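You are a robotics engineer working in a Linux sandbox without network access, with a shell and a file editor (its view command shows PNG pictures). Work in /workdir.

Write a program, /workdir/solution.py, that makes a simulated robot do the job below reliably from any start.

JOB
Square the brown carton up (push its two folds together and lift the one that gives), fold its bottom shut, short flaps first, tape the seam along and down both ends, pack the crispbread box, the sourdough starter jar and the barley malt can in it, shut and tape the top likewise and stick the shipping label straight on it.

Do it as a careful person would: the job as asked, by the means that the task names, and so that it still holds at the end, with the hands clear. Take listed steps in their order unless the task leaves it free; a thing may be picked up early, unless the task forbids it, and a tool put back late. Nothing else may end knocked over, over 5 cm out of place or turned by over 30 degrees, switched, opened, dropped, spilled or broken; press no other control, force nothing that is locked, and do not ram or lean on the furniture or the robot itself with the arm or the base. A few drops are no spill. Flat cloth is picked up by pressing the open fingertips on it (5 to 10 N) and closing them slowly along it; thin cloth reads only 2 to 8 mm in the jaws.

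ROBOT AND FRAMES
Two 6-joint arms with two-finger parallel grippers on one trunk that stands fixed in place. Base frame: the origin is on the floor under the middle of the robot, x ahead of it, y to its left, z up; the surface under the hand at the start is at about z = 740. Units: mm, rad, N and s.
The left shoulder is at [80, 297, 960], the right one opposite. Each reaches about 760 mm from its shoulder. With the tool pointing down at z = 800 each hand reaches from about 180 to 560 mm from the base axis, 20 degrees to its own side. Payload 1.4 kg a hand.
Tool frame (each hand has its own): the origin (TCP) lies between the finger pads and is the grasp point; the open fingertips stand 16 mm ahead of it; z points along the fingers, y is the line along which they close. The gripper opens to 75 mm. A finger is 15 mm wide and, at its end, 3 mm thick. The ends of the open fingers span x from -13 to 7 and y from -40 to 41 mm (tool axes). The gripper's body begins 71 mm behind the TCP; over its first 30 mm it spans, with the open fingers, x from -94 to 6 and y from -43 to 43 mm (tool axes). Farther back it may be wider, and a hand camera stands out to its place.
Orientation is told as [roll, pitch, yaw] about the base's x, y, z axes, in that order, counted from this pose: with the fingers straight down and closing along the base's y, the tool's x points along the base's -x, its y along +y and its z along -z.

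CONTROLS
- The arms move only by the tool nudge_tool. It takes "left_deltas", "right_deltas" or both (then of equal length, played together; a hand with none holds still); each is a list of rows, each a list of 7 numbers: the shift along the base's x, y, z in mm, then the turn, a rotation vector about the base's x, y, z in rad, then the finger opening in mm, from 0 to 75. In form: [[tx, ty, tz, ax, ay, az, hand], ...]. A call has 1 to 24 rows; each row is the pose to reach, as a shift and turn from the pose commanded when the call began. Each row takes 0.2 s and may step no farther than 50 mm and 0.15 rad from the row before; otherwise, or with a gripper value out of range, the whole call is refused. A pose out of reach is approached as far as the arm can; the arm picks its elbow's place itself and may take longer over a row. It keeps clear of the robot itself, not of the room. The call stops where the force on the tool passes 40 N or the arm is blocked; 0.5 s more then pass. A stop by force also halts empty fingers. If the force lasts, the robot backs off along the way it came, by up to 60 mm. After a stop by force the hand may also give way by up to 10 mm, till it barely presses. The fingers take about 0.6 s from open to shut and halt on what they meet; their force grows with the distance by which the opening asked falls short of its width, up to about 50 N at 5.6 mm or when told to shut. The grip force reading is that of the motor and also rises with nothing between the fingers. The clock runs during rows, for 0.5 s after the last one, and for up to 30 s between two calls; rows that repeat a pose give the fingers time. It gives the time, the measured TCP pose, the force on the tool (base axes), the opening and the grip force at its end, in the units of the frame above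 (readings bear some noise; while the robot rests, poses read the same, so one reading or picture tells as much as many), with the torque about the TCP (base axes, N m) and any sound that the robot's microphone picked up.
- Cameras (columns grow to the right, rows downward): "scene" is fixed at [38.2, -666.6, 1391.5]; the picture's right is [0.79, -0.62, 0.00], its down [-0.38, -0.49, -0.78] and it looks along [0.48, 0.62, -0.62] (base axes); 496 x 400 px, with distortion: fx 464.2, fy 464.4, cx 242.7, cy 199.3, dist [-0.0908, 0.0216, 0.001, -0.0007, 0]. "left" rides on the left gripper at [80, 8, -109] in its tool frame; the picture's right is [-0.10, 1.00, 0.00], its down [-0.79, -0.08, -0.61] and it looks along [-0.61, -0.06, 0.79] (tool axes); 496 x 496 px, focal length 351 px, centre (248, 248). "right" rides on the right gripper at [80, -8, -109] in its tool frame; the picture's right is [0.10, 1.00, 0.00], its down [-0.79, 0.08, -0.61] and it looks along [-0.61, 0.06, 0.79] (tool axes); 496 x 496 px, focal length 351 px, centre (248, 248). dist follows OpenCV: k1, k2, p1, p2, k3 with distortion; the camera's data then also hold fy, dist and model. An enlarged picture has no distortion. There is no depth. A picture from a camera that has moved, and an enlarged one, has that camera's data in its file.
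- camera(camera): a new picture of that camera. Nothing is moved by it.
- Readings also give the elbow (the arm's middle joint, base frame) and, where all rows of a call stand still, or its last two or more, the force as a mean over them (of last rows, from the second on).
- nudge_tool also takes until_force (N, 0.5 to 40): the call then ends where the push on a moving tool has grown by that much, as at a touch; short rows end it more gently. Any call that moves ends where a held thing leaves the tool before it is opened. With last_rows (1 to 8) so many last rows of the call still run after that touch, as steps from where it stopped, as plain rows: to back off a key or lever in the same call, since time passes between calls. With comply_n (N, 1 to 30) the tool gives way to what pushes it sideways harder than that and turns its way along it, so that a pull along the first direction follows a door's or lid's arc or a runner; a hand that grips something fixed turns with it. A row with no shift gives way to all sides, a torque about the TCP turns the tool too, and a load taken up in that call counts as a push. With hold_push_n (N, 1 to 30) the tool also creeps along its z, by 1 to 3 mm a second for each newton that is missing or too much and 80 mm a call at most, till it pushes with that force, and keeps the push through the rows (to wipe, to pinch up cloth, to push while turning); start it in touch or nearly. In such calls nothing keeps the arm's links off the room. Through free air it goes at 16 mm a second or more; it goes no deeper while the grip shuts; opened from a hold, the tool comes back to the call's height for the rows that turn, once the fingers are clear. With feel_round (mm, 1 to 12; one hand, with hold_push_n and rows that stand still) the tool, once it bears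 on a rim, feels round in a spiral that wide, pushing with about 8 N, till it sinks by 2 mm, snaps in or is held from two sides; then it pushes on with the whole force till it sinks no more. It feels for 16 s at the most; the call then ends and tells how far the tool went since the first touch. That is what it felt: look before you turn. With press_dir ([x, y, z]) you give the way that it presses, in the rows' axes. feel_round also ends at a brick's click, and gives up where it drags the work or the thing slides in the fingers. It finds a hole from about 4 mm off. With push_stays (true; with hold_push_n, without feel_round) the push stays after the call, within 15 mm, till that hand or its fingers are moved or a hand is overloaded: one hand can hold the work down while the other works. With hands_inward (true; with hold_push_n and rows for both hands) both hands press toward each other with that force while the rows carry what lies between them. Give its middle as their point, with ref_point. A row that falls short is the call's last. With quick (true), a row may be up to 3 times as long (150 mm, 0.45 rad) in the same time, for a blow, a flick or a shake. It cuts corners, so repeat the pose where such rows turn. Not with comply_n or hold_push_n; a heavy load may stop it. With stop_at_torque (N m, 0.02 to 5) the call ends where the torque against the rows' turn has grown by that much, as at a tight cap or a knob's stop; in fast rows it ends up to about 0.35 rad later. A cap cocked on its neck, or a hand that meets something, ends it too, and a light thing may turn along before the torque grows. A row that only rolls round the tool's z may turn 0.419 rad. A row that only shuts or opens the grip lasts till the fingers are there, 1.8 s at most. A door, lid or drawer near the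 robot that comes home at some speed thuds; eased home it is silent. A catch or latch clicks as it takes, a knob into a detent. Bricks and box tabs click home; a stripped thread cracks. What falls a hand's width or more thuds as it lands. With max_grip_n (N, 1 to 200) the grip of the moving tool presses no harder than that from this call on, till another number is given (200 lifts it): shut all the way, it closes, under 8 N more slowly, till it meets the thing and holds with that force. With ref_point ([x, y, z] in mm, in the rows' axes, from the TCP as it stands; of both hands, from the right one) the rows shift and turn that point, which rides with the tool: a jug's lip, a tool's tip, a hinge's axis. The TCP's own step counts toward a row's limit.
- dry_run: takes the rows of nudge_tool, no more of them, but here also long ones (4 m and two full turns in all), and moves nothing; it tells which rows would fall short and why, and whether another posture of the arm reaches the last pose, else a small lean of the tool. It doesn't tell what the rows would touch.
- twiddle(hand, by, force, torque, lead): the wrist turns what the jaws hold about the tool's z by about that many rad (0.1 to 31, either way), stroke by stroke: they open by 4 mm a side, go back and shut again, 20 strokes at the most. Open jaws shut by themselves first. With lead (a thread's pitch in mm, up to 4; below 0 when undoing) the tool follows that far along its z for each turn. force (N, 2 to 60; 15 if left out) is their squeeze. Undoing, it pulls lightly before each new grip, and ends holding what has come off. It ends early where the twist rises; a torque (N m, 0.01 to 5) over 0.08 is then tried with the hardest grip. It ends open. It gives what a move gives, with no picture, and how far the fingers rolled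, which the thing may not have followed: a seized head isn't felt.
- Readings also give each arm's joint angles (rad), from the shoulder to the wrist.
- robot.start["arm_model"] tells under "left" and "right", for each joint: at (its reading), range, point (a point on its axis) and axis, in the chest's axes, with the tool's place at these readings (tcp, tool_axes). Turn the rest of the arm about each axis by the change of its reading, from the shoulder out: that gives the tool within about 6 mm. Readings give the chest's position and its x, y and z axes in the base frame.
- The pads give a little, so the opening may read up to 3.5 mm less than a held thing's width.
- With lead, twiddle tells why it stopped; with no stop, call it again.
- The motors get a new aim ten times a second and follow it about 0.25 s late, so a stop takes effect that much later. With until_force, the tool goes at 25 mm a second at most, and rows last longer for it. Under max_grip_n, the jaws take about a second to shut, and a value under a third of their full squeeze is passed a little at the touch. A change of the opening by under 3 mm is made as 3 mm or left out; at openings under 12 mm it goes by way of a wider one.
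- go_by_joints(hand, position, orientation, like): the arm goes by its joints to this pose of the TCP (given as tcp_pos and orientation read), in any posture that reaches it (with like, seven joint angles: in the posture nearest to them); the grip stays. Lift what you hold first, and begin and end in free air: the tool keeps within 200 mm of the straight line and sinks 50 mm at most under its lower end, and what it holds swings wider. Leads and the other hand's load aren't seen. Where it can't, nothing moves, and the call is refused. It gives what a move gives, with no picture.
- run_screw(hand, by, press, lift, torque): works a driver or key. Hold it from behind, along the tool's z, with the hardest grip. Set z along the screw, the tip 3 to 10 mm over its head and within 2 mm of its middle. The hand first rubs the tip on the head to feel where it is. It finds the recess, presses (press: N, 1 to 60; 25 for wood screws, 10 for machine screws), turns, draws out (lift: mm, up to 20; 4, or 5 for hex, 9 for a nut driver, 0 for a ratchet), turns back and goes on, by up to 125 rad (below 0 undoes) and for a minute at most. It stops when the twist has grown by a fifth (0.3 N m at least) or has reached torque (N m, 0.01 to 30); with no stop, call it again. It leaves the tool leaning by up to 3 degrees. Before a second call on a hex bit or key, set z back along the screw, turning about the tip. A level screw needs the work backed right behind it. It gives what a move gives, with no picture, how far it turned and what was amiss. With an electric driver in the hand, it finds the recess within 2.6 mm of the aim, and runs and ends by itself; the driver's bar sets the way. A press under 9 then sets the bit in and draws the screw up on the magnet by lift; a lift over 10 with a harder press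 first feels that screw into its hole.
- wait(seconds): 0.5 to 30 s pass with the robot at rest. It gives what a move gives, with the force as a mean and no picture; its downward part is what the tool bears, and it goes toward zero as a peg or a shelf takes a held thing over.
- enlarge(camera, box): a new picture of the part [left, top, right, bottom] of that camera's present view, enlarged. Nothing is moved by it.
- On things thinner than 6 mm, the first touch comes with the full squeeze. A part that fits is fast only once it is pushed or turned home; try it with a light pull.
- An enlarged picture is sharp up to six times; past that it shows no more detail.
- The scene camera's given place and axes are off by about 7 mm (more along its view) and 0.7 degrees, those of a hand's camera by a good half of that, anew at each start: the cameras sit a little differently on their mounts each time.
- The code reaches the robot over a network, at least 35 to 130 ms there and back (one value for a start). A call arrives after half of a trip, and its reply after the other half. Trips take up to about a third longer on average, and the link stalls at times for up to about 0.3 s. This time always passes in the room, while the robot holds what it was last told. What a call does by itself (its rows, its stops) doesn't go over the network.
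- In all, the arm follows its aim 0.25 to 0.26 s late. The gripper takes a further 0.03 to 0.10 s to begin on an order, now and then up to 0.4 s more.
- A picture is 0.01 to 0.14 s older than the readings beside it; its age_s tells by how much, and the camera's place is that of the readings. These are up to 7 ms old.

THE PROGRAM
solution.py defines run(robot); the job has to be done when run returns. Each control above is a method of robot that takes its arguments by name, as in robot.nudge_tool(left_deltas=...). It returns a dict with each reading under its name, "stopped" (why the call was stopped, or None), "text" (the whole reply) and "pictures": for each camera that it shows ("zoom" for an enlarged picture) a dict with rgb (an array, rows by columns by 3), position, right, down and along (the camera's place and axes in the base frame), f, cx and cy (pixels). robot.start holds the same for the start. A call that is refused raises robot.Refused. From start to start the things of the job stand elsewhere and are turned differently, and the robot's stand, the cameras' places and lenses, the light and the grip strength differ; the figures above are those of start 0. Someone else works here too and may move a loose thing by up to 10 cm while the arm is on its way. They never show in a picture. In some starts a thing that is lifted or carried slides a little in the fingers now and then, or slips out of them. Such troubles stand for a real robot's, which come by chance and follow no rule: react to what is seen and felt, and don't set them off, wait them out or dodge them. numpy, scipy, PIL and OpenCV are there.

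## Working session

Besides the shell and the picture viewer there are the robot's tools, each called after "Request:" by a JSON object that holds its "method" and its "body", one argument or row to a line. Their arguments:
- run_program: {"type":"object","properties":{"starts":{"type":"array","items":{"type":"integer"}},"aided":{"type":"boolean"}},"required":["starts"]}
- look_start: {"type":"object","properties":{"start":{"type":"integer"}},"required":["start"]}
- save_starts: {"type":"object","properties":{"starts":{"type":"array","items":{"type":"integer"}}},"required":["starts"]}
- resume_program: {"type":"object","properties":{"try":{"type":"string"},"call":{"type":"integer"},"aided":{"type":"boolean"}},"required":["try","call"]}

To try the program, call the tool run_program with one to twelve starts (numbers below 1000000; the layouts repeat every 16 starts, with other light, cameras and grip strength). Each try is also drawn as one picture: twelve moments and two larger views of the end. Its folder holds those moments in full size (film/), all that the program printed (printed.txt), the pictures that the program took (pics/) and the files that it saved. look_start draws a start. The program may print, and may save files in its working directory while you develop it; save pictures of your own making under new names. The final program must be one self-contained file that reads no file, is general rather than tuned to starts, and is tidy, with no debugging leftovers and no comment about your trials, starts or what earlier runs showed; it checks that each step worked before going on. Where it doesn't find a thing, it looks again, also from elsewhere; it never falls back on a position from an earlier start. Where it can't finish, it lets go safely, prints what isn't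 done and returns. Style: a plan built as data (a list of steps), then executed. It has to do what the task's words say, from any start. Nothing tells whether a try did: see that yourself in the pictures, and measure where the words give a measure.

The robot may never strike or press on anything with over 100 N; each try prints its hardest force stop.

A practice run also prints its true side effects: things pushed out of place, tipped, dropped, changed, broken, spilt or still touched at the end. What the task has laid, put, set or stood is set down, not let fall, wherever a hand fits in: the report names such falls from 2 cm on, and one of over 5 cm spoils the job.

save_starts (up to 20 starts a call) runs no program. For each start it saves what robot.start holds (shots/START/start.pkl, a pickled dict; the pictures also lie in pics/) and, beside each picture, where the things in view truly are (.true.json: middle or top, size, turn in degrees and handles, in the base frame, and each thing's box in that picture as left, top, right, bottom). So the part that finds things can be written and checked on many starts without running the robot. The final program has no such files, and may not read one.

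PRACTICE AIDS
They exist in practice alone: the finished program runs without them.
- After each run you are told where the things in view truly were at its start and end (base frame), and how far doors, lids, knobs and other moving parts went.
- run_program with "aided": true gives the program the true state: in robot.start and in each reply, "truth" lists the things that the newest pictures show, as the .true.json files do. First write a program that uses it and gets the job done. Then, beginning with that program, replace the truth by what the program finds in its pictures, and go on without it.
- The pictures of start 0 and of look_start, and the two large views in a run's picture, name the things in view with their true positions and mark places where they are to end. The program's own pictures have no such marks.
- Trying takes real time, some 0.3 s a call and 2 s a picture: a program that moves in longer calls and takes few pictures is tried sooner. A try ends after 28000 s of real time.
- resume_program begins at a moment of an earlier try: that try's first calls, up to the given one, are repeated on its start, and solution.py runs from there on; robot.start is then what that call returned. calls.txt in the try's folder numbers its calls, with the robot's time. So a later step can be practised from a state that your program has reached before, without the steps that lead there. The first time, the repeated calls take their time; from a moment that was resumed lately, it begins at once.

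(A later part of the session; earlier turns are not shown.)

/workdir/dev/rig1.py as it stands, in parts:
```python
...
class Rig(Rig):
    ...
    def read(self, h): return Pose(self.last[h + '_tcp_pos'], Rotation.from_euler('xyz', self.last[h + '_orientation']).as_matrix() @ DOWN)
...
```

```bash
cd /workdir; cat src/80_tape.py src/87_label.py
```

```text
# ---------------------------------------------------------------- the tape gun

GUN_GRIP = {'right': Pose((-105, HANDLE_Y, 2), tool_axes(vec(sin(35), 0, -cos(35)), -X)),
            'left': Pose((-50, HANDLE_Y, 0), tool_axes(vec(sin(10), 0, cos(10)), X))}
HANDOVER = placed(vec(420, -140, 1110), turn(Y, 45) @ turn(X, 90), vec(-75, HANDLE_Y, 0))


def hand_over(bench, giver):
    """The other hand takes the gun by its handle from the opposite side."""
    arms, taker = bench.arms, OTHER[giver]
    bench.go({giver: HANDOVER * bench.held[giver].pose.inv()}, pace=25)
    bench.go({taker: Way(backed_off(HANDOVER * GUN_GRIP[taker], 70), 60)})
    gun = bench.look_in_hand(giver, HANDS)
    grip = arms.pose(giver) * gun.pose * GUN_GRIP[taker]
    arms.run({taker: Way(backed_off(grip, 35), pace=15)}, {taker: Way(grip, pace=10, rest=1)})
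    arms.settle(taker)
    arms.grip(taker, 0, max_grip_n=GUN.squeeze)
    if abs(arms.opening(taker) + 1.5 - GUN.width) > 7:
        arms.grip(taker, 60)
        arms.run({taker: Way(backed_off(grip, 70), pace=15)})
        raise Trouble('the fingers have missed the tape gun')
    bench.hold(taker, gun, arms.pose(taker).inv() * arms.pose(giver) * gun.pose)
    bench.release(giver)
    arms.run({hand: Way(arms.aim(hand)) for hand in HANDS}, {giver: Way(arms.aim(giver), 60, rest=2)}, letting_go=True)
    arms.run({giver: Way(backed_off(arms.aim(giver), 70), pace=15)})


def fetch_gun(bench):
    """The right hand picks the gun up and gives it to the left one."""
    bench.go({'left': HOME['left']})
    take(bench, 'right', bench.things[GUN.name], GUN_GRIP['right'], 60)
    bench.lift('right', 25)
    bench.look_in_hand('right', ['right'])
    hand_over(bench, 'right')


def put_gun_back(bench):
    hand_over(bench, 'left')
    bench.go({'left': HOME['left']})
    bench.go({'right': bench.gun_home.shifted(30 * Z) * bench.held['right'].pose.inv()}, pace=25)
    bench.go({'right': bench.gun_home.shifted(30 * Z) * bench.look_in_hand('right', ['right']).pose.inv()})
    set_down(bench, 'right', bench.gun_home, 60)
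    bench.look(bench.things[GUN.name], ['right'])


# The roller's middle is that far from the lid's middle when it is on an end wall, and that high when it is on the lid.
ON_END, ON_LID, TAIL = LONG / 2 + CARD + 12, 12.0, 46.0
GUN_TILT = ((-100, -20, 60, 100, ON_END, ON_END + 45), (-84, -96, -115, -127, -135, -122))


class Stroke:
    """Runs the gun's roller up the far end, along the seam and down the near end, in the lid's axes.

    The arm gives so much that a hard-pressed roller would shoot round the edges, so it eases off there.
    """

    def __init__(self, bench):
        self.arms, self.lid, self.gun = bench.arms, bench.carton.lid(), bench.held['left'].pose

    def way(self, along, height, forward=0.0, downward=0.0, pace=8):
        R = self.lid.R @ turn(Y, -np.interp(along, *GUN_TILT)) @ turn(X, -90)
        return Way(placed(self.lid((along, 0, height)), R, ROLLER) * self.gun.inv(), None,
                   self.lid.R @ vec(forward, 0, -downward), self.gun(ROLLER), pace)

    def roll(self, *stations):
        """Takes the roller through the stations and tells how far along and how high it then is."""
        self.arms.run(*[{'left': self.way(*station)} for station in stations])
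        return self.lid.inv()((self.arms.pose('left') * self.gun)(ROLLER))[::2]

    def begin(self):
        along, _ = self.roll((-ON_END - 14, -TAIL, 0, 0, 15), (-ON_END - 3, -TAIL, 0, 0, 4), (-ON_END, -TAIL, 5.5))
        if abs(along + ON_END) > 20:
            raise Trouble('the roller does not find the far end')
        self.lid = self.lid * Pose((along + ON_END) * X)
        self.roll((-ON_END, -10, 5.5), (-ON_END - 2, -8), (-ON_END - 2, 8), (12 - ON_END, ON_LID + 9), (-101, ON_LID + 4, 0, 0, 4))
        self.roll((-101, ON_LID, 0, 7), (-60, ON_LID, 0.8, 7), (-28, ON_LID, 0.8, 7))

    def finish(self):
        self.roll((103, ON_LID, 0.8, 5.5))
        for beyond in range(3, 25, 3):
            along, height = self.roll((ON_END + beyond, -14, 0, 0, 4))
            if along > ON_END:
                break
        else:
            raise Trouble('the roller does not come over the near edge')
        self.roll((ON_END + 4, min(height, -17), 0, 0, 4), (ON_END, min(height, -17), -5.5), (ON_END, -TAIL, -5.5))
        self.roll((ON_END + 15, -TAIL), (ON_END + 40, 0, 0, 0, 15), (ON_END + 45, 75, 0, 0, 15))


def straddling(carton, height, gap, force=0.0, pace=5):
    """The Way that has the right hand's open fingertips on both long flaps."""
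    lid = carton.lid()
    return {'right': Way(placed(lid((66, 0, height + 2)), down(lid.yaw + 180, 40)), gap, -force * Z, pace=pace)}


def pinning(carton, height, force=0.0, pace=10):
    """The Way that has the right hand's closed fingertips on the lid, beside the tape."""
    lid = carton.lid()
    return {'right': Way(placed(lid((-5, 58, height + 2)), down(lid.yaw + 158, 20, 40)), 0, -force * Z, pace=pace)}


def tape(bench):
    """The right hand keeps the flaps shut, and later the carton still, while the left one lays the tape."""
    arms = bench.arms
    approach(bench, lambda carton: [{**straddling(carton, 75, 66), 'left': Stroke(bench).way(-ON_END - 25, 50)}])
    bench.look_in_hand('left', ['right'])
    carton, stroke = bench.carton, Stroke(bench)
    arms.run(*[straddling(carton, *station) for station in ((42, 66, 0, 12), (25, 62, 8), (8, 54, 14), (0, 50, 22))])
    bench.put(with_flaps(carton, 90, range(4)))
    stroke.begin()
    arms.run(straddling(carton, 0, 50), straddling(carton, 40, 50, pace=15))
    bench.go({'right': Way(HOME['right'], 0)})
    stroke.roll(*[(along, ON_LID, 0.8, 7) for along in (20, 60, 92)])
    bench.go(pinning(carton, 40))
    arms.run(pinning(carton, 6), pinning(carton, 0, 18, 4))
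    stroke.finish()
    arms.run(pinning(carton, 0), pinning(carton, 40))
    bench.go({'right': HOME['right']})


# ---------------------------------------------------------------- the label

LABEL = Thing('shipping label', FEEDER.shapes[1:], (-57, -38, 0), (57, 38, 1), 180)
HANGING_LABEL = Load(balls=[(x, 0, z, 26) for x in (-20, 20) for z in (30, 60, 90)])
# Where the fingertips go, along the label and above it, as they lay it down from its far end on.
LAYING = ((-24, 85), (-26, 55), (-32, 40), (-38, 25), (-41, 15), (-42, 8))


def at_label(pose, swing, along, height, gap=None, tilt=18, roll=0, pace=7):
    """The Way that has the left hand's jaws over and under the near end of a label with that pose."""
    R = pose.R @ turn(Y, tilt) @ turn(X, roll) @ tool_axes(heading(swing), Y)
    return {'left': Way(placed(pose((along, 0, height)), R), gap, pace=pace)}


def take_label(bench):
    """Pinches the end that stands out from the feeder and peels the label off."""
    def pinch(feeder, roll, swing, tilt):
        stations = ((-80, 55, 40), (-76, tilt / 6, 40), (-42, tilt / 6, 40), (-36, 25, 0), (-22, 100, 0))
        return [at_label(feeder.pose, swing, *station, tilt, roll, 10) for station in stations]

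    def plan(feeder):
        slants = itertools.product((0, -12), (0, -15, -30), (14, 18, 10, 22, 26, 30, 36))
        return max((pinch(feeder, *slant) for slant in slants), key=lambda stages: min(15, bench.ease(stages, [feeder.name])))

    arms = bench.arms
    stages = approach(bench, plan, FEEDER.name)
    arms.run(*stages[1:3])
    arms.heard = ''
    arms.grip('left', 0, max_grip_n=200)
    pinched = LABEL.moved(arms.aim('left').inv() * bench.things[FEEDER.name].pose)
    arms.run(*stages[3:], letting_go=True)
    if 'snap' not in arms.heard and arms.opening('left') < 0.2:
        raise Trouble('the fingers have missed the label')
    bench.held['left'], arms.load['left'] = pinched, HANGING_LABEL


def label_spot(carton):
    """Lengthwise on the left long flap."""
    return carton.lid() * lying(0, -33, 0, 180)


def label_miss(bench, hands):
    """The pose of the label on the lid in the axes of its spot, or None where it is not seen."""
    label = LABEL.moved(label_spot(bench.carton))
    found = bench.measure(label, bench.views(label, hands))
    return found and label.pose.inv() * found.pose


def on_label(pose, hand, along, across, height, force=0.0):
    """The Way that has closed fingertips on the label."""
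    R, low = (down(pose.yaw + 88, 45, -20), 7) if hand == 'right' else (down(pose.yaw - 20, 15), 2)
    return {hand: Way(placed(pose((along, across, height + low)), R), 0, -force * Z, pace=9, rest=2 * (force > 0))}


def stick_label(bench):
    """Lays the label on lightly, so that it can still be put right, and presses its far end before letting go."""
    arms = bench.arms
    if 'left' not in bench.held:
        bench.go({'right': HOME['right']})
        take_label(bench)
    swing = math.degrees(math.asin(bench.held['left'].pose.R[2, 1]))
    approach(bench, lambda carton: [at_label(label_spot(carton), swing, -24, 110)])
    aim = spot = label_spot(bench.carton)
    for tries_left in (2, 1, 0):
        arms.run(*[at_label(aim, swing, *station) for station in LAYING], letting_go=True)
        miss = label_miss(bench, ['left'])
        if not tries_left or miss is None or norm(miss.p) < 8 and abs(miss.yaw) < 3:
            break
        arms.run(*[at_label(aim, swing, *station) for station in LAYING[::-1]], letting_go=True)
        aim = aim * miss.inv()
    bench.go(on_label(spot, 'right', 42, -8, 35))
    arms.run(on_label(spot, 'right', 42, -8, 5), on_label(spot, 'right', 42, -8, 0, 6))
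    bench.release('left')
    arms.grip('left', 14)
    arms.run(at_label(aim, swing, -62, 11), at_label(aim, swing, -76, 13), letting_go=True)
    arms.run(on_label(spot, 'right', 42, -8, 5), on_label(spot, 'right', 42, -8, 35))
    bench.go({'right': HOME['right']})


def press_label(bench):
    """Dabs the label down all over; a rubbing fingertip would drag the carton along."""
    bench.inspect()
    miss = label_miss(bench, HANDS)
    if miss is None:
        raise Trouble('the label is not on the carton')
    bench.go({'right': HOME['right']})
    approach(bench, lambda carton: [on_label(label_spot(carton) * miss, 'left', 50, 0, 35)])
    pose = label_spot(bench.carton) * miss
    dabs = [(way * along, across) for way, across in ((-1, 0), (1, 25), (-1, -25)) for along in range(-48, 49, 16)]
    bench.arms.run(*[on_label(pose, 'left', *dab, *press) for dab in dabs for press in ((8,), (0, 8), (8,))])
    bench.inspect()
    miss = label_miss(bench, HANDS)
    if miss is None or abs(miss.yaw) > 6:
        raise Trouble('the label is not straight on the carton')
```

```bash
cd /workdir; cat src/30_vision.py
```

```text
# ---------------------------------------------------------------- pictures

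FINGER = np.vstack([box_corners((-12, -2, 15), (7, 6, 19)), box_corners((-30, -2, -56), (8, 25, -50)),
                    box_corners((-82, -2, -71), (8, 30, -66))])


def ramp(values, none, full):
    return np.clip((values - none) / (full - none), 0, 1)


def sample(image, uv, outside=0.0):
    """Values of a picture at places (..., 2)."""
    flat = (uv.reshape(-1, 2) - 0.5).astype(np.float32)
    flat = np.pad(flat, ((0, 256 - len(flat) % 256), (0, 0))).reshape(-1, 256, 2)
    values = cv2.remap(image, flat, None, cv2.INTER_LINEAR, borderValue=outside)
    return values.reshape(-1, *image.shape[2:])[:uv.size // 2].reshape(uv.shape[:-1] + image.shape[2:])


class View:
    """A picture, with the state of the arms when it was taken."""

    def __init__(self, arms, camera, picture, whites):
        self.camera = camera
        self.rgb = cv2.GaussianBlur(np.asarray(picture['rgb'], np.float32), (0, 0), 0.7) + 4
        self.size = vec(*self.rgb.shape[1::-1])
        self.focal, self.centre = picture['f'], vec(picture['cx'], picture['cy'])
        left, _, right = np.linalg.svd(np.column_stack([picture[k] for k in ('right', 'down', 'along')]))
        self.told = Pose(picture['position'], left @ right)
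        self.joints = {hand: arms.bent_joints(hand) for hand in HANDS}
        self.gaps = {hand: arms.opening(hand) for hand in HANDS}
        self.shake = np.zeros(6) + 1e-6
        if camera in HANDS:
            self.told = arms.reading(camera).inv() * self.told
            self.shake = vec(0.7, 0.7, 0.7, 0.002, 0.002, 0.002) * (1 + norm(arms.goal[camera].force) / 3)
        self.whites, self.maps, self.brightness = whites, {}, None
        self.add_white(self.eye(arms.errors))

    def add_white(self, eye):
        """The table's colour, where enough of it shows, goes to this camera's list."""
        spots = np.array([(x, y, TABLE) for x in range(330, 640, 8) for y in range(-420, 420, 8)])
        colours = sample(self.rgb, self.pixels(eye, spots)[0], math.nan)
        colours = colours[np.isfinite(colours[:, 0]) & (colours[:, 1] > 70)]
        if len(colours) > 150:
            blue = colours[:, 2]
            white = np.median(colours[(blue >= np.percentile(blue, 65)) & (blue <= np.percentile(blue, 90))], 0)
            if white[0] < 1.55 * white[2]:
                self.whites.setdefault(self.camera, []).append(white)
                self.brightness = white[1]

    def eye(self, errors):
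        """The camera's true pose."""
        own = errors[ERROR_SLOT[self.camera]]
        if self.camera == 'scene':
            return displaced(self.told, own)
        return true_tool(self.camera, self.joints[self.camera], errors) * displaced(self.told, own[12:])

    def eye_by_errors(self, errors):
        """How the camera shifts and turns with each unknown error."""
        change = np.zeros((6, len(errors)))
        if self.camera == 'scene':
            change[:, ERROR_SLOT['scene']] = np.eye(6)
        else:
            q = self.joints[self.camera] + errors[ERROR_SLOT[self.camera]][:6]
            place, by_foot = footing(self.camera, errors).inv()(self.eye(errors).p), np.eye(6)
            by_foot[:3, 3:] = -skew(place - FOOT[self.camera])
            change[:, ERROR_SLOT[self.camera]] = np.hstack(
                [jacobian(self.camera, q, place), by_foot, np.kron(np.eye(2), tool_at(self.camera, q).R)])
        return change

    def pixels(self, eye, points):
        seen = eye.inv()(points)
        return self.centre + self.focal * seen[..., :2] / np.maximum(seen[..., 2:], 1.0), seen[..., 2]

    def colour(self, kind):
        """For each pixel, how much it looks like that kind of surface (0 to 1)."""
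        if not self.maps:
            white = np.median(self.whites.get(self.camera, [vec(205, 192, 174)]), 0)
            white = white * (self.brightness or white[1]) / white[1]
            red, green, blue = np.moveaxis(np.log(self.rgb / white).astype(np.float32), 2, 0)
            u, v, light = red - green, green - blue, np.exp(green)
            warm, off = (0.48 * u + 0.875 * v) / 0.33, np.abs(0.875 * u - 0.48 * v)
            plain = ramp(np.hypot(u, v), 0.24, 0.14)
            self.maps = {
                'card': ramp(warm, 0.15, 0.9) * ramp(off, 0.25, 0.15) * ramp(light, 0.08, 0.16),
                'orange': ramp(warm, 0.7, 1.9) * ramp(off, 0.4, 0.25),
                'red': ramp(u - 0.5 * v, 0.12, 0.65),
                'green': ramp(-u, 0.06, 0.33) * ramp(v, -0.08, 0.0),
                'blue': ramp(-v - 0.3 * u, 0.12, 0.4),
                'dark': plain * ramp(light, 0.7, 0.45),
                'pale': ramp(light, 0.45, 0.85) * ramp(np.hypot(u, v), 0.26, 0.12),
                'light': light}
        return self.maps[kind]

    def hidden(self, errors, depth):
        """1 where the robot may stand in front of something at that depth."""
        eye, mask = self.eye(errors), np.zeros(self.rgb.shape[:2], np.float32)
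        for hand in HANDS:
            if hand == self.camera:
                mask[int(0.73 * len(mask)):] = 1
                for side in (1, -1):
                    finger = (FINGER + self.gaps[hand] / 2 * Y) * (1, side, 1)
                    uv = self.pixels(eye, true_tool(hand, self.joints[hand], errors)(finger))[0]
                    cv2.fillConvexPoly(mask, cv2.convexHull(uv.astype(np.int32)), 1.0)
            else:
                q = self.joints[hand] + errors[ERROR_SLOT[hand]][:6]
                middles, radii = arm_balls(hand, q, hand_balls(hand, self.gaps[hand]))
                for uv, far, radius in zip(*self.pixels(eye, footing(hand, errors)(middles)), radii):
                    if radius < far < depth + 100:
                        cv2.circle(mask, tuple(int(k) for k in uv), int(self.focal * (radius + 3) / far), 1.0, -1)
        return mask


class Outline:
    """Spots along the outline of convex parts in a view: each lies on the edge between two corners.

    A 'blank' part only hides the outline of others; a 'pale' one is drawn on top of them.
    """

    def __init__(self, view, eye, parts, spacing):
        corners = np.vstack([corners for _, corners in parts])
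        uv, depth = view.pixels(eye, corners)
        cover = np.zeros(view.rgb.shape[:2], np.float32)
        spots, first = [np.zeros((0, 6))], 0
        for number, (_, own) in enumerate(parts):
            index, first = np.arange(first, first + len(own)), first + len(own)
            if depth[index].min() < 20:
                continue
            ring = index[cv2.convexHull(uv[index].astype(np.float32), returnPoints=False)[:, 0]]
            cv2.fillConvexPoly(cover, np.round(16 * (uv[ring] - 0.5)).astype(np.int32), 1.0, shift=4)
            sides = uv[np.roll(ring, -1)] - uv[ring]
            lengths = np.linalg.norm(sides, axis=1) + 1e-9
            along = np.arange(spacing / 2, lengths.sum(), spacing)
            side = np.searchsorted(np.cumsum(lengths), along)
            share = 1 - (np.cumsum(lengths)[side] - along) / lengths[side]
            outward = sides[side, ::-1] * (1, -1) / lengths[side, None]
            spots.append(np.column_stack([ring[side], np.roll(ring, -1)[side], share, outward, 0 * side + number]))
        spots = np.vstack(spots)
        start, end, share = spots[:, 0].astype(int), spots[:, 1].astype(int), spots[:, 2]
        self.uv = uv[start] + share[:, None] * (uv[end] - uv[start])
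        kinds = np.array([kind for kind, _ in parts])[spots[:, 5].astype(int)]
        covered = np.maximum(*(sample(cover, self.uv + k * spots[:, 3:5]) for k in (2.0, 4.0)))
        keep = ((covered < 0.3) | (kinds == 'pale')) & (kinds != 'blank')
        share = share * depth[start] / (share * depth[start] + (1 - share) * depth[end])
        self.start, self.end, self.share, self.uv = start[keep], end[keep], share[keep, None], self.uv[keep]
        self.outward, self.kinds, self.depth = spots[keep, 3:5], kinds[keep], float(np.mean(depth))

    def points(self, corners):
        return corners[self.start] + self.share * (corners[self.end] - corners[self.start])

    def measure(self, view, hidden, reach):
        """Where the colour ends along each spot's normal: the pixel, whether it was found, whether it could be."""
        width = max(6, int(reach))
        offsets = np.arange(-2 * math.ceil(reach) - width, 2 * math.ceil(reach) + width + 1) / 2
        places = self.uv[:, None] + offsets[:, None] * self.outward[:, None]
        profile = np.zeros(places.shape[:2])
        for kind in set(self.kinds):
            profile[self.kinds == kind] = sample(view.colour(kind), places[self.kinds == kind])
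        sums = [np.cumsum(values, 1) for values in (profile, sample(hidden, places, 1.0))]
        inner, outer = sums[0][:, width:-width] - sums[0][:, :-2 * width], sums[0][:, 2 * width:] - sums[0][:, width:-width]
        blind = sums[1][:, 2 * width:] - sums[1][:, :-2 * width] > 0.5
        middles = offsets[width:-width] + 0.25
        step = (inner - outer) / width
        best = np.argmax(np.where(blind, -1, step) - 0.15 * np.abs(middles) / reach, 1)
        rows, at = np.arange(len(best)), np.clip(best, 1, len(middles) - 2)
        before, here, after = (step[rows, at + k] for k in (-1, 0, 1))
        found = (here > 0.4) & ~blind[rows, at] & (at == best)
        fine = np.clip(0.25 * (after - before) / np.maximum(2 * here - before - after, 1e-3), -0.5, 0.5)
        return self.uv + (middles[at] + fine)[:, None] * self.outward, found, ~blind[:, len(middles) // 2] | found


class Eyes:
    """Finds things by their outlines, and learns the arms' and cameras' errors while it does."""

    def __init__(self, arms):
        self.arms = arms
        self.scene = {k: v for k, v in arms.robot.start['pictures']['scene'].items() if k != 'rgb'}
        self.frame = arms.robot.start['pictures']['scene']['rgb'].shape[1::-1]
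        self.whites = {}

    def hand_view(self, hand):
        return View(self.arms, hand, self.arms.call('camera', camera=hand)['pictures'][hand], self.whites)

    def scene_view(self, point, width):
        """The scene camera's view of a patch that wide round a point."""
        seen = [np.dot(point - vec(*self.scene['position']), self.scene[k]) for k in ('right', 'down', 'along')]
        size = np.minimum(self.scene['f'] * width / seen[2], self.frame)
        middle = vec(self.scene['cx'], self.scene['cy']) + self.scene['f'] * vec(*seen[:2]) / seen[2]
        corner = np.clip(middle - size / 2, 0, self.frame - size)
        reply = self.arms.call('enlarge', camera='scene', box=[int(k) for k in (*corner, *(corner + size))])
        return View(self.arms, 'scene', reply['pictures']['zoom'], self.whites)

    def patches(self, thing, views, taken):
        """The thing moved to the places where most of its colour shows, outside the taken blocks."""
        kind, corners = thing.parts()[0]
        grid = np.array([[(x, y, corners[:, 2].mean()) for y in range(-620, 621, 10)] for x in range(220, 860, 10)])
        shade = np.nan_to_num(self.shade(views, grid, kind))
        for other in taken:
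            shade *= off_block(grid[..., None, :], 0, *other) > 10
        shade = cv2.GaussianBlur(shade, (0, 0), min(6.0, thing.girth / 120))
        for _ in range(3):
            place = grid[np.unravel_index(np.argmax(shade), shade.shape)]
            shade[np.linalg.norm(grid - place, axis=-1) < 90] = 0
            yield thing.moved(Pose(level(place, thing.pose.p[2]), thing.pose.R))

    def search(self, thing, views, span, turns, step):
        """The thing shifted over the table and turned to where its outline fits best."""
        ticks = np.arange(-span, span + 1, step)
        shifts = np.array([(x, y, 0.0) for x in ticks for y in ticks])
        scores = np.zeros((len(turns), len(shifts)))
        for view in views:
            eye, soft = view.eye(self.arms.errors), {}
            depth = float(view.pixels(eye, thing.pose.p)[1])
            if depth < 60:
                continue
            width = max(2.0, 0.8 * step * view.focal / depth)
            shown = 1 - view.hidden(self.arms.errors, depth)
            for row, angle in zip(scores, turns):
                parts = thing.moved(thing.pose.turned(Z, angle)).parts()
                outline = Outline(view, eye, parts, max(width, thing.girth / 70 * view.focal / depth))
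                uv = view.pixels(eye, shifts[:, None] + outline.points(np.vstack([c for _, c in parts])))[0]
                for kind in set(outline.kinds):
                    if kind not in soft:
                        soft[kind] = cv2.GaussianBlur((view.colour(kind) - 0.5) * shown, (0, 0), width / 2)
                    own = outline.kinds == kind
                    inner, outer = (sample(soft[kind], uv[:, own] + k * width * outline.outward[own]) for k in (-1, 1))
                    row += np.minimum(inner, -outer).clip(-0.15, None).sum(1) / len(own)
        angle, shift = np.unravel_index(np.argmax(scores), scores.shape)
        return thing.moved(thing.pose.turned(Z, turns[angle]).shifted(shifts[shift]))

    def fit(self, thing, views, reaches=(12, 8, 5, 3, 2), learn=True):
        """The thing as it fits the views best, or None where too little of its outline is borne out."""
        own, known = len(thing.spread), len(self.arms.errors)
        x = np.zeros(own + known + 6 * len(views))
        prior = np.diag(np.concatenate([thing.spread, np.ones(known)] + [view.shake for view in views]) ** -2.0)
        prior[own:own + known, own:own + known] = np.linalg.inv(self.arms.doubt)
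        hidden = {}

        def corners_at(values):
            return np.vstack([corners for _, corners in thing.varied(values).parts()])

        for reach in reaches:
            errors, corners = self.arms.errors + x[own:own + known], corners_at(x[:own])
            parts = thing.varied(x[:own]).parts()
            by_own = np.stack([(corners_at(x[:own] + 0.01 * e) - corners) / 0.01 for e in np.eye(own)], -1)
            sights, could = [], 0
            for number, view in enumerate(views):
                slot = slice(own + known + 6 * number, own + known + 6 * number + 6)
                eye = view.eye(errors)
                eye = Pose(eye.p + x[slot][:3], from_rotvec(x[slot][3:]) @ eye.R)
                outline = Outline(view, eye, parts, 5.0)
                if not len(outline.uv) or outline.depth < 60:
                    continue
                if number not in hidden:
                    hidden[number] = view.hidden(errors, outline.depth)
                scale = view.focal / outline.depth
                pixels, found, visible = outline.measure(view, hidden[number], max(2.0, reach * scale))
                points = outline.points(corners)
                uv, depth = view.pixels(eye, points)
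                slant = np.sum((uv - view.centre) * outline.outward, 1) / view.focal
                pull = np.column_stack([outline.outward, -slant]) @ eye.R.T * (view.focal / depth[:, None])
                by_eye = np.hstack([-pull, np.cross(pull, points - eye.p)])
                rows = np.zeros((len(uv), len(x)))
                moves = by_own[outline.start] + outline.share[..., None] * (by_own[outline.end] - by_own[outline.start])
                rows[:, :own] = np.einsum('nk,nkp->np', pull, moves)
                rows[:, own:own + known], rows[:, slot] = by_eye @ view.eye_by_errors(errors), by_eye
                noise = max(0.7, 0.6 * scale, reach * scale / 4)
                sights.append(np.column_stack([rows, np.sum((pixels - uv) * outline.outward, 1)])[found] / noise)
                could += visible.sum()
            sights = np.vstack(sights + [np.zeros((0, len(x) + 1))])
            rows, misses, change = sights[:, :-1], sights[:, -1], np.zeros(len(x))
            for softness in (9, 4, 2, 1.5, 1.5):
                weights = 0.15 / (1 + (misses - rows @ change) ** 2 / softness)
                knowledge = prior + rows.T @ (weights[:, None] * rows)
                change = np.linalg.solve(knowledge, rows.T @ (weights * misses) - prior @ x)
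            x += change
        borne_out = np.sum(np.abs(misses - rows @ change) < 2.5)
        doubt = np.linalg.inv(knowledge)
        fitted = thing.varied(x[:own])
        fitted.match, fitted.doubt = borne_out / max(could, 1), np.sqrt(np.diag(doubt)[:own])
        if borne_out < 20 or fitted.match < thing.least_match:
            return None
        if learn:
            self.arms.errors = self.arms.errors + x[own:own + known]
            self.arms.doubt = doubt[own:own + known, own:own + known] + np.diag((0.01 * ERROR_SIZE) ** 2)
        return fitted

    def shade(self, views, points, kind):
        """How much each point looks like that kind of surface, as a mean over the views that show it."""
        total, count = np.zeros(points.shape[:-1]), np.zeros(points.shape[:-1])
        for view in views:
            eye = view.eye(self.arms.errors)
            uv, depth = view.pixels(eye, points)
            shown = (depth > 60) & (sample(view.hidden(self.arms.errors, depth.mean()), uv, 1.0) < 0.5)
            total, count = total + shown * sample(view.colour(kind), uv), count + shown
        return np.where(count > 0, total / np.maximum(count, 1), math.nan)
```

```bash
cd /workdir; awk '/^== step 3/,/^== step 5/' runs/083_start[0-3]/log.txt | grep "see carton" | cut -c1-150; awk '/^== step 9/,/^== step 13/' runs/083_start0/log.txt | cut -c1-200| sed 's/ eR=\[[^]]*\]//; s/flaps \[\[.*\]\] //' ; ls runs/083_start0/pics | sed -n '1,400p' | tr '\n' ' ' | cut -c1-300
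```

```text
[76] see carton [454.7 30.4 746.1] yaw -89.0 fold 2 flaps [[0, 0, 0, 0], [0, 0, 0, 0]] | err [-2.6 -0.5 -0.5] 0.4deg fold 2  m=0.98 moved 0
[90] see carton [455.3 76.1 818.0] yaw -87.2 fold 84 flaps [[0, 0, 0, 0], [0, 0, 0, 0]] | err [-2.4 0.6 0.3] 0.5deg fold 84  m=0.86 moved 29
[96] see carton [455.4 75.4 818.0] yaw -87.1 fold 83 flaps [[0, 0, 0, 0], [0, 0, 0, 0]] | err [-2.3 -0.0 0.3] 0.6deg fold 84  m=0.84 moved 1
[103] see carton [438.4 1.4 865.7] yaw -81.4 fold 80 flaps [[0, 0, 0, 0], [0, 0, 0, 0]] | err [-1.0 0.1 -0.3] 0.6deg fold 80  m=0.78 moved 17
[65] see carton [449.0 30.6 746.1] yaw -90.1 fold 2 flaps [[0, 0, 0, 0], [0, 0, 0, 0]] | err [2.0 -2.4 -0.5] 0.1deg fold 2  m=0.90 moved 0
[79] see carton [449.7 82.9 817.9] yaw -89.3 fold 83 flaps [[0, 0, 0, 0], [0, 0, 0, 0]] | err [0.8 -2.1 0.1] 0.2deg fold 83  m=0.89 moved 23
[85] see carton [450.0 82.9 818.0] yaw -89.1 fold 83 flaps [[0, 0, 0, 0], [0, 0, 0, 0]] | err [1.1 -2.1 0.2] 0.4deg fold 83  m=0.93 moved 0
[92] see carton [440.6 0.2 865.7] yaw -82.8 fold 80 flaps [[0, 0, 0, 0], [0, 0, 0, 0]] | err [2.2 -0.5 -0.3] 0.3deg fold 80  m=0.74 moved 14
[77] see carton [456.8 -48.8 746.1] yaw -90.9 fold 2 flaps [[0, 0, 0, 0], [0, 0, 0, 0]] | err [-1.0 -1.8 -0.5] 0.3deg fold 2  m=0.98 moved 0
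[91] see carton [458.6 5.8 817.8] yaw -90.7 fold 82 flaps [[0, 0, 0, 0], [0, 0, 0, 0]] | err [-0.5 -1.5 -0.2] 0.2deg fold 82  m=0.88 moved 20
[96] see carton [458.8 5.9 817.8] yaw -90.7 fold 82 flaps [[0, 0, 0, 0], [0, 0, 0, 0]] | err [-0.3 -1.4 -0.2] 0.1deg fold 82  m=0.90 moved 0
[102] see carton [445.4 0.6 865.7] yaw -85.7 fold 84 flaps [[0, 0, 0, 0], [0, 0, 0, 0]] | err [0.2 0.3 -0.3] 0.2deg fold 84  m=0.82 moved 10
[66] see carton [451.9 -31.7 746.1] yaw -90.7 fold 2 flaps [[0, 0, 0, 0], [0, 0, 0, 0]] | err [-0.8 0.4 -0.5] 0.1deg fold 2  m=0.97 moved 0
[82] see carton [455.1 19.1 818.0] yaw -89.8 fold 84 flaps [[0, 0, 0, 0], [0, 0, 0, 0]] | err [0.1 0.5 0.3] 0.4deg fold 83  m=0.88 moved 24
[87] see carton [455.0 19.1 818.0] yaw -89.9 fold 83 flaps [[0, 0, 0, 0], [0, 0, 0, 0]] | err [0.1 0.5 0.3] 0.4deg fold 83  m=0.93 moved 0
[93] see carton [447.8 -1.4 865.7] yaw -89.5 fold 88 flaps [[0, 0, 0, 0], [0, 0, 0, 0]] | err [0.5 1.7 -0.3] 0.0deg fold 89  m=0.83 moved 7
== step 9 after call 167 clock 315.6 real 598 tape the bottom
[171] see carton [452.1 31.1 865.7] yaw -149.2 fold 89 | err [-1.9 0.8 -0.3] 0.6deg fold 89 bb=53 fb=50 lb=91 rb=90 m=0.93 moved 1
   fits [np.float64(0.88), np.float64(0.88), 0]
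[173] in left tape gun [638.8 137.2 1108.2] yaw -133.0 | err [-0.2 0.2 -1.8] yaw -126.0 tilt 87 my tilt 88.1 grip at [-41.2 -18.3 -3.0] change [-8.5 0.0 2.8] [0.0 -1.9 -0.0] m=0.88 doubt [2.1 1.0 0.6]
[177]  r tip=[388.7 -6.2 919.2] e=[-6.4 -3.3 -0.5] F=[-0.8 -1.0 29.8] gap=50.9
  [179] >> heard: rip
[179]  l tip=[609.7 108.6 1052.7] e=[0.5 -0.5 3.8] F=[10.6 2.5 -4.2] gap=21.8
  [180] >> heard: rip
[181]  l tip=[588.6 96.5 1114.3] e=[-0.3 -0.5 3.4] F=[9.4 -0.8 -1.1] gap=21.8
  [182] >> heard: rip
  [183] >> heard: rip, rip
[183]  l tip=[496.3 42.2 1115.1] e=[-0.7 -0.0 2.2] F=[6.2 -1.0 4.6] gap=21.8
[187]  r tip=[396.8 1.5 963.1] e=[1.4 4.0 2.7] F=[-0.2 0.7 -2.7] gap=50.1
[188]  r tip=[394.3 -0.8 961.5] e=[-1.1 1.8 1.3] F=[-0.7 0.1 -2.6] gap=0.0
  [190] >> heard: rip, rip, rip
  [191] >> heard: rip
[191]  l tip=[312.6 -70.1 1098.3] e=[-1.3 -3.5 1.8] F=[0.5 0.2 5.0] gap=21.8
[195]  r tip=[478.7 -14.2 923.0] e=[-6.9 1.9 2.8] F=[-0.6 -2.1 22.0] gap=0.0
[196]  l tip=[293.4 -80.8 1093.7] e=[-2.8 -3.6 2.0] F=[2.0 0.3 4.0] gap=21.8
[198]  l tip=[259.9 -100.1 1057.1] e=[-0.0 -1.3 1.8] F=[1.4 -0.6 -1.0] gap=21.8
  [199] >> heard: rip
[199]  l tip=[261.6 -98.3 1022.9] e=[1.0 0.1 1.3] F=[-4.1 -2.6 0.2] gap=21.8
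  [200] >> heard: snap
[200]  l tip=[253.5 -104.1 1166.7] e=[0.3 -1.3 3.5] F=[-0.8 3.4 -8.1] gap=21.8
[203]  r tip=[484.0 -12.4 963.9] e=[-1.8 3.5 3.5] F=[-0.7 -0.3 -3.0] gap=0.0
== step 10 after call 204 clock 389.6 real 797 put the tape gun back
   fits [np.float64(0.67), np.float64(0.68), np.float64(0.39)]
[209] in left tape gun [489.7 -136.1 1064.2] yaw -1.0 | err [0.7 1.9 -4.8] yaw 0.0 tilt 90 my tilt 89.6 grip at [-43.3 -18.3 -0.2] change [2.4 -0.0 -1.3] [-0.0 -1.3 -0.0] m=0.68 doubt [2.2 2.1 0.7] ga
[210]  r tip=[411.8 -125.8 1118.1] e=[0.4 -0.3 -0.2] F=[0.7 -1.6 1.7] gap=59.8
[211]  r tip=[413.8 -125.5 1117.7] e=[2.2 0.0 -0.6] F=[-1.6 -2.3 3.0] gap=21.9
[213]  l tip=[447.0 -152.1 1084.6] e=[2.9 1.2 -1.3] F=[-2.7 2.6 -0.2] gap=59.8
[213]  r tip=[414.1 -125.7 1116.8] e=[2.5 -0.2 -1.5] F=[-1.3 -0.7 -3.7] gap=21.8
[214]  l tip=[436.9 -85.4 1100.9] e=[2.8 -0.6 4.8] F=[3.8 -4.0 1.5] gap=59.8
   fits [np.float64(0.61), np.float64(0.56), np.float64(0.53)]
[220] in right tape gun [562.9 -292.5 800.7] yaw 10.0 | err [-1.1 1.5 1.7] yaw 10.0 tilt 1 my tilt 1.0 grip at [-98.3 -18.3 -1.4] change [3.0 0.0 -4.0] [-0.0 1.0 -0.0] m=0.61 doubt [1.4 1.5 0.2] gap 2
[221]  r tip=[483.6 -325.7 786.1] e=[-1.4 -1.2 -0.1] F=[0.5 -1.3 -0.2] gap=21.8
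[223]  r tip=[484.3 -324.8 758.3] e=[-0.8 -0.2 2.0] F=[-2.4 -1.3 8.2] gap=21.8
[224]  r tip=[481.3 -324.4 751.7] e=[-3.7 0.1 -4.5] F=[0.5 -0.9 2.4] gap=59.8
[225]  r tip=[457.0 -330.1 803.0] e=[3.4 0.1 1.9] F=[4.2 0.8 -1.3] gap=59.8
[227] see tape gun [568.6 -292.8 769.0] yaw 9.6 | err [1.6 0.2 0.0] yaw 9.0 tilt 0 m=0.81 moved 2
== step 11 after call 227 clock 431.6 real 903 stand the carton upright
[228]  l tip=[236.3 323.5 950.1] e=[-2.5 -0.7 0.9] F=[2.0 -0.7 0.8] gap=0.0
[228]  r tip=[451.0 -329.9 799.2] e=[-2.4 0.3 -1.8] F=[4.5 0.4 -1.7] gap=0.0
[232] see carton [451.2 32.2 865.7] yaw -149.3 fold 89 | err [-1.3 -0.8 -0.3] 0.0deg fold 88 bb=90 fb=90 lb=91 rb=91 m=0.95 moved 1
[235]  l tip=[456.5 111.2 844.7] e=[1.5 -2.2 2.2] F=[7.1 -1.1 -1.3] gap=0.0
[235]  r tip=[455.9 -113.4 842.1] e=[0.9 -0.0 -0.4] F=[7.0 1.1 -1.7] gap=0.0
[239] see carton [432.7 0.7 792.5] yaw 0.5 fold 89 | err [-1.3 -0.1 0.5] 0.5deg fold 88 bb=90 fb=90 lb=90 rb=90? m=0.87 moved 22
== step 12 after call 239 clock 458.9 real 960 turn it for packing
[241]  l tip=[404.7 77.5 957.4] e=[-0.8 0.7 1.2] F=[3.9 -2.3 1.1] gap=49.6
[244] see carton [431.9 1.1 792.5] yaw -0.5 fold 88 | err [-2.1 0.3 0.5] 0.5deg fold 88 bb=90? fb=90 lb=90 rb=90 m=0.81 moved 1
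[251] see carton [447.5 34.1 792.5] yaw 31.1 fold 89 | err [-1.7 0.1 0.5] 0.4deg fold 88 bb=90 fb=90 lb=90 rb=90? m=0.91 moved 2
== step 13 after call 251 clock 487.4 real 1010 pack the jar
000_left.json 000_left.png 000_right.json 000_right.png 000_scene.json 000_scene.png 002_left.json 002_left.png 003_right.json 003_right.png 006_left.json 006_left.png 007_right.json 007_right.png 008_zoom.json 008_zoom.png 010_left.json 010_left.png 011_right.json 011_right.png 014_left.json 014_le
```

```bash
cd /workdir; rm -f tmp/a.png; ls runs/083_start0/pics | grep -E "^(23[0-2]|23[7-9]|26[0-9]|27[0-9]|28[0-9]).*png" | tr '\n' ' '; python3 - <<'E'
import cv2, glob, numpy as np
fs=[glob.glob(f'runs/083_start0/pics/{n}_*.png')[0] for n in (230,231,232)]+[glob.glob(f'runs/083_start2/pics/{n}_*.png')[0] for n in (305,306,307)]
ims=[]
for f in fs:
    im=cv2.imread(f); s=400/max(im.shape[:2]); im=cv2.resize(im,None,fx=s,fy=s); c=np.zeros((400,400,3),np.uint8); c[:im.shape[0],:im.shape[1]]=im[:400,:400]; ims.append(c)
cv2.imwrite('tmp/a.png',np.vstack([np.hstack(ims[:3]),np.hstack(ims[3:])]))
E
```

```text
265_right.png 266_zoom.png 270_left.png 271_right.png 272_zoom.png 277_left.png 278_right.png 279_zoom.png 284_left.png 285_zoom.png Traceback (most recent call last):
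  File "<stdin>", line 2, in <module>
IndexError: list index out of range
```

View /workdir/tmp/a.png

```text
The path /workdir/tmp/a.png does not exist. Please provide a valid path.
```

```bash
cd /workdir; cat > dev/pics <<'E'
#!/usr/bin/env python3
"""pics RUN n n n ... [c=3] [s=400]: montage of a run's pictures"""
import cv2, glob, sys, os, numpy as np
o=dict(c=3,s=400); ims=[]; run=None
for a in sys.argv[1:]:
    if '=' in a: o[a[0]]=int(a[2:])
for a in sys.argv[1:]:
    if '=' in a: continue
    if '_' in a: run=a; continue
    f=glob.glob(f'/workdir/runs/{run}/pics/{int(a):03d}_*.png')
    if not f: print('none',a); continue
    S=o['s']; im=cv2.imread(f[0]); s=S/max(im.shape[:2]); im=cv2.resize(im,None,fx=s,fy=s,interpolation=cv2.INTER_AREA); c=np.zeros((S,S,3),np.uint8); c[:im.shape[0],:im.shape[1]]=im[:S,:S]; ims.append(c)
c=min(o['c'],len(ims)); ims+=[0*ims[0]]*(-len(ims)%c)
if os.path.exists('/workdir/tmp/a.png'): os.remove('/workdir/tmp/a.png')
cv2.imwrite('/workdir/tmp/a.png',np.vstack([np.hstack(ims[i:i+c]) for i in range(0,len(ims),c)]))
E
chmod +x dev/pics; ls runs/083_start0/pics | grep -E "^(2[0-3].).*png" | tr '\n' ' '; grep -n "camera\|enlarge" runs/083_start0/calls.txt | sed -n '95,130p' | cut -d: -f2 | cut -d' ' -f1 | tr '\n' ' '; ls runs/083_start2/pics | grep -E "^(3..).*png" | tr '\n' ' '
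```

```text
204_right.png 205_zoom.png 206_right.png 208_zoom.png 251 255 256 264 265 273 274 279 280 288 289 304_left.png 305_zoom.png 314_right.png 315_zoom.png 322_left.png 323_zoom.png 332_left.png 333_zoom.png 339_right.png 340_zoom.png 349_right.png 350_left.png 351_zoom.png 378_left.png 379_right.png 380_zoom.png 384_right.png 385_zoom.png 391_right.png 392_zoom.png 399_left.png 
```

```bash
cd /workdir; python3 - <<'E'
import re
s=open('dev/pics').read()
s=s.replace("""    f=glob.glob(f'/workdir/runs/{run}/pics/{int(a):03d}_*.png')
""","""    calls=[int(l.split()[0]) for l in open(f'/workdir/runs/{run}/calls.txt') if l.split()[-1] in ('camera','enlarge')]
    fs=[p for p in sorted(glob.glob(f'/workdir/runs/{run}/pics/*.png'),key=lambda p:int(os.path.basename(p).split('_')[0])) if not os.path.basename(p).startswith('000')]
    m=dict(zip(calls[::-1],fs[::-1])); f=[m[int(a)]] if int(a) in m else []
    if len(calls)!=len(fs): print('counts',len(calls),len(fs))
""")
open('dev/pics','w').write(s)
E
dev/pics 083_start0 230 231 232 083_start2 305 306 307; ls runs/083_start0/pics/*.png | wc -l; ls runs/083_start0/pics/*.png | tail -12 | tr '\n' ' '; tail -3 runs/083_start0/calls.txt
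```

```text
108
runs/083_start0/pics/291_right.png runs/083_start0/pics/292_zoom.png runs/083_start0/pics/297_right.png runs/083_start0/pics/298_zoom.png runs/083_start0/pics/306_left.png runs/083_start0/pics/307_zoom.png runs/083_start0/pics/316_right.png runs/083_start0/pics/317_zoom.png runs/083_start0/pics/322_left.png runs/083_start0/pics/323_zoom.png runs/083_start0/pics/332_left.png runs/083_start0/pics/333_zoom.png 292 573.4 s nudge_tool
293 575.1 s nudge_tool
294 578.4 s nudge_tool
```

View /workdir/tmp/a.png

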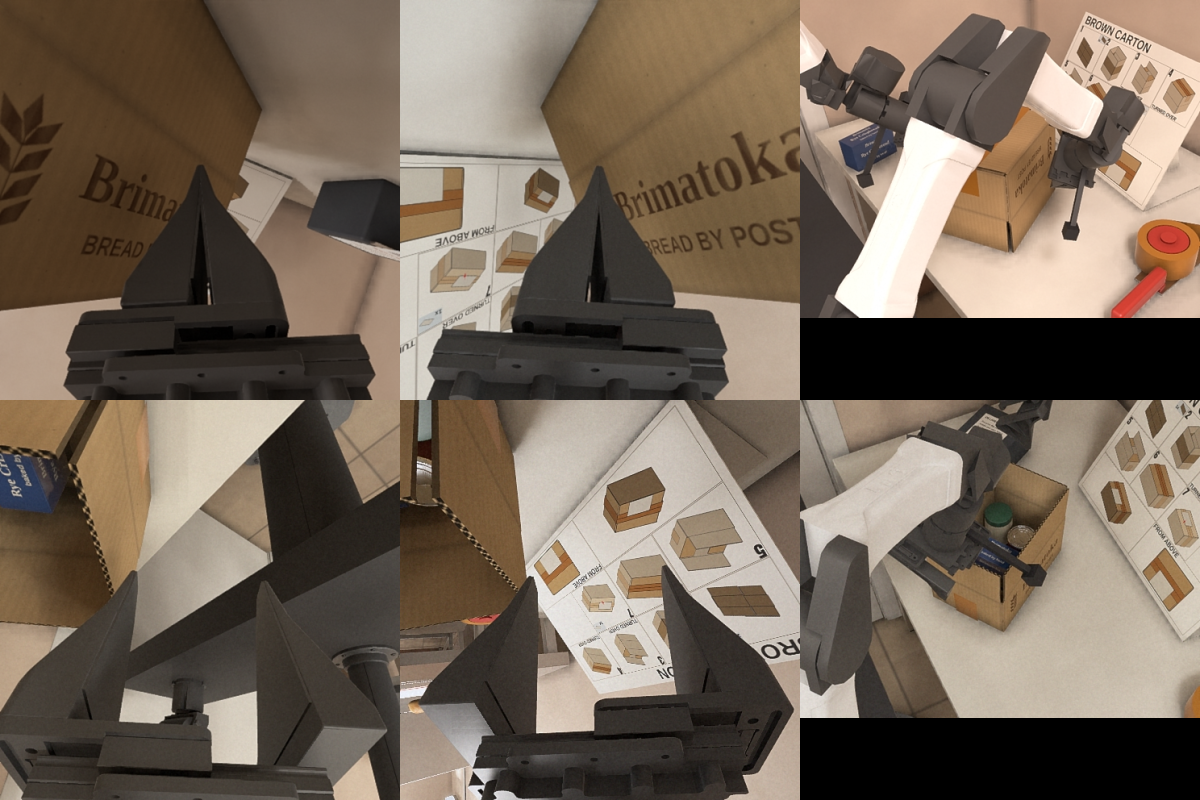

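```bash
cd /workdir; cp -r src src_083; head -22 src/10_geometry.py; grep -n "^def \|^class \|^    def " src/10_geometry.py | cut -c1-110 | tr '\n' ';'; echo; cat dev/dev.py; sed -n 1,60p dev/chk.py | cut -c1-200; cat dev/sum
```

```text
"""Square a carton up, tape its bottom, pack it, tape its top and label it."""
import itertools
import math
import re

import cv2
import numpy as np
from scipy.spatial.transform import Rotation

# ---------------------------------------------------------------- geometry (mm; degrees unless said otherwise)

X, Y, Z = np.eye(3)
DOWN = np.diag([-1.0, 1.0, -1.0])
HANDS = ('left', 'right')
SIDE = {'left': 1.0, 'right': -1.0}
OTHER = {'left': 'right', 'right': 'left'}
TABLE = 740.0
CORNERS = np.array(list(itertools.product((-1.0, 1.0), repeat=3)))


def vec(*values):
    return np.array(values, float)
21:def vec(*values):;25:def norm(v):;29:def unit(v):;33:def sin(angle):;37:def cos(angle):;41:def wrap(angle, period=360.0):;45:def heading(angle):;49:def bearing(v):;53:def level(p, z):;57:def skew(v):;61:def spin(axis, radians):;68:def turn(axis, angle):;72:def rotvec(matrix):;76:def from_rotvec(v):;80:class Pose:;83:    def __init__(self, p=(0, 0, 0), R=None):;87:    def __mul__(self, other):;90:    def __call__(self, points):;94:    def yaw(self):;97:    def inv(self):;100:    def shifted(self, shift):;103:    def turned(self, axis, angle, about=None):;108:    def toward(self, other, share):;111:    def gap_to(self, other):;116:def lying(x, y, z, yaw):;120:def box_corners(low, high):;124:def prism_corners(rim, low, high):;128:def drum_corners(centre, radius, low, high):;141:def arm_chain(hand, q):;160:def tool_at(hand, q):;164:def jacobian(hand, q, point=None):;170:def joint_torques(hand, q, force, at):;175:def own_weight(hand, q):;184:def joints_for(hand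, pose):;206:def down(yaw=0.0, lean=0.0, side=0.0):;211:def tool_axes(along, back):;218:def placed(point, R, local=TIP):;223:def hand_balls(hand, gap):;233:def arm_balls(hand, q, on_tool):;
"""offline: exec(open('dev/dev.py').read()) loads the current sources + tail"""
import glob as _g
__name__='sol'
for _f in sorted(_g.glob('/workdir/src/*.py'))+['/workdir/dev/tail.py']: exec(compile(open(_f).read(),_f,'exec'))
Dev.robot=None
"""offline helpers: fake bench and stage checks"""
exec(open('/workdir/dev/dev.py').read())
class FakeRobot:
    start = pickle.load(open('/workdir/shots/4/start.pkl', 'rb'))
def fake(edge=300):
    b = Bench(FakeRobot()); b.edge = edge; b.ends = (-450, 450); b.site = vec(450, 0, TABLE); return b
def upside(psi, x=450, y=0, flaps=None):
    c = Carton().posed(Pose((x, y, 866), turn(Z, psi) @ np.column_stack([X, -Z, Y])), 90)
    if flaps is not None: c.flaps[BOTTOM] = flaps
    return c
def upright(psi, x=450, y=0, flaps=None):
    c = Carton(); c.flaps[BOTTOM] = 90
    if flaps is not None: c.flaps[TOP] = flaps
    return c.posed(Pose((x, y, 794), turn(Z, psi) @ np.column_stack([X, Z, -Y])), 90)
def parts(b, hand, way, carton=None, other=None):
    q, room = joints_for(hand, way.pose); gap = way.gap if way.gap is not None else b.arms.gap[hand]
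    on = b.arms.on_tool(hand, gap); m, r = arm_balls(hand, q, on); n = len(on)
    keep = np.ones(len(r), bool); keep[[0, 1, 6, 7]] = False
    c = min(off_block(m[keep], r[keep], *k) for k in carton.blocks()) if carton else 99
    room_b = min(off_block(m, r, *k) for k in b.blocks(['carton']))
    body = min(min(off_block(m[:n], r[:n], *k) for k in BODY), off_balls(m[:n], r[:n], m[n:n + 7], r[n:n + 7]))
    arm = 99 if other is None else off_balls(m, r, *arm_balls(OTHER[hand], joints_for(OTHER[hand], other.pose)[0], b.arms.on_tool(OTHER[hand], other.gap or 0)))
    return room, c, room_b, body, arm, q
def check(b, stages, cartons=None):
    last = {}
    for i, s in enumerate(stages):
        last.update(s); c = cartons[i] if isinstance(cartons, list) else cartons; out = []
        for h, w in s.items():
            p = parts(b, h, w, c, last.get(OTHER[h])); out.append('%s %s room %.2f box %.0f env %.0f body %.0f arm %.0f' % (h[0], w.pose(TIP).round().astype(int), *p[:5]))
        print(i, ' | '.join(out))
def scores(b, hand, poses, carton, gap=0, blocks=None):
    """vectorised: room, box, env, body for many poses"""
    qr = [joints_for(hand, p) for p in poses]; q = np.array([a for a, _ in qr]); room = np.array([r for _, r in qr])
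    on = b.arms.on_tool(hand, gap); m, r = arm_balls(hand, q, on); n = len(on)
    keep = np.ones(len(r), bool); keep[[0, 6]] = False
    box = np.min([off_block(m[:, keep], r[keep], *k) for k in carton.blocks()], 0) if carton else 99 + 0 * room
    env = np.min([off_block(m, r, *k) for k in b.blocks(['carton'])], 0)
    body = np.minimum(np.min([off_block(m[:, :n], r[:n], *k) for k in BODY], 0), off_balls(m[:, :n], r[:n], m[:, n:n + 7], r[n:n + 7]))
    return np.column_stack([room, box, env, body])
def best_axes(b, hand, stations, grid, gap=0, local=TIP, top=5, wb=3.0):
    """stations: (point, rotation applied to R0, carton)"""
    Rs = [down(*g) for g in grid]; S = None
    for point, Q, c in stations:
        s = scores(b, hand, [placed(point, Q @ R, local) for R in Rs], c, gap); S = s if S is None else np.minimum(S, s)
    val = np.min([S[:, 0] * 100, S[:, 1] * wb + 10, S[:, 2], S[:, 3] - 10], 0)
    return [(round(val[i]), tuple(grid[i]), S[i].round(2).tolist()) for i in np.argsort(-val)[:top]]
def state(run, k):
    Dev.robot = FakeRobot()
    b, Dev.n, Dev.truth = undump(glob.glob(f'/workdir/runs/{run}*/step{k}.pkl')[0]); refresh(b); return b
def cmd_sep(b, stages):
    """separation of the arms at the commanded poses"""
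    last = {}; out = []
    for s in stages:
        last.update(s)
        if len(last) < 2: continue
        B = []
        for h in HANDS:
            w = last[h]; q = b.arms.command_for(h, b.arms.joints(h, w.pose)[0], w, np.zeros(6)); B += list(arm_balls(h, q, b.arms.on_tool(h, w.gap or 0)))
        out.append(int(off_balls(*B)))
    return out
#!/bin/bash
# sum RUN : steps, sights and messages only
f=$(ls -d /workdir/runs/$1* | head -1)/log.txt
grep -E "^==| see | in (left|right) |>>|!!|Trouble|Error|TROUBLE" $f | sed -E 's/ flaps \[\[.*\]\]//; s/^== step ([0-9]+) after call ([0-9]+) clock ([0-9]+)\.[0-9] real ([0-9]+)/==\1 c\2 t\3 r\4/; s/\.[0-9]([] ])/\1/g; s/ tilt 0//; s/ see / /; s/fold [0-9]+ \| err/err/' | awk -v a=${2:-0} -v b=${3:-99} '/^==/{n=substr($1,3)+0} n>=a&&n<=b' | cut -c1-${W:-170}
```

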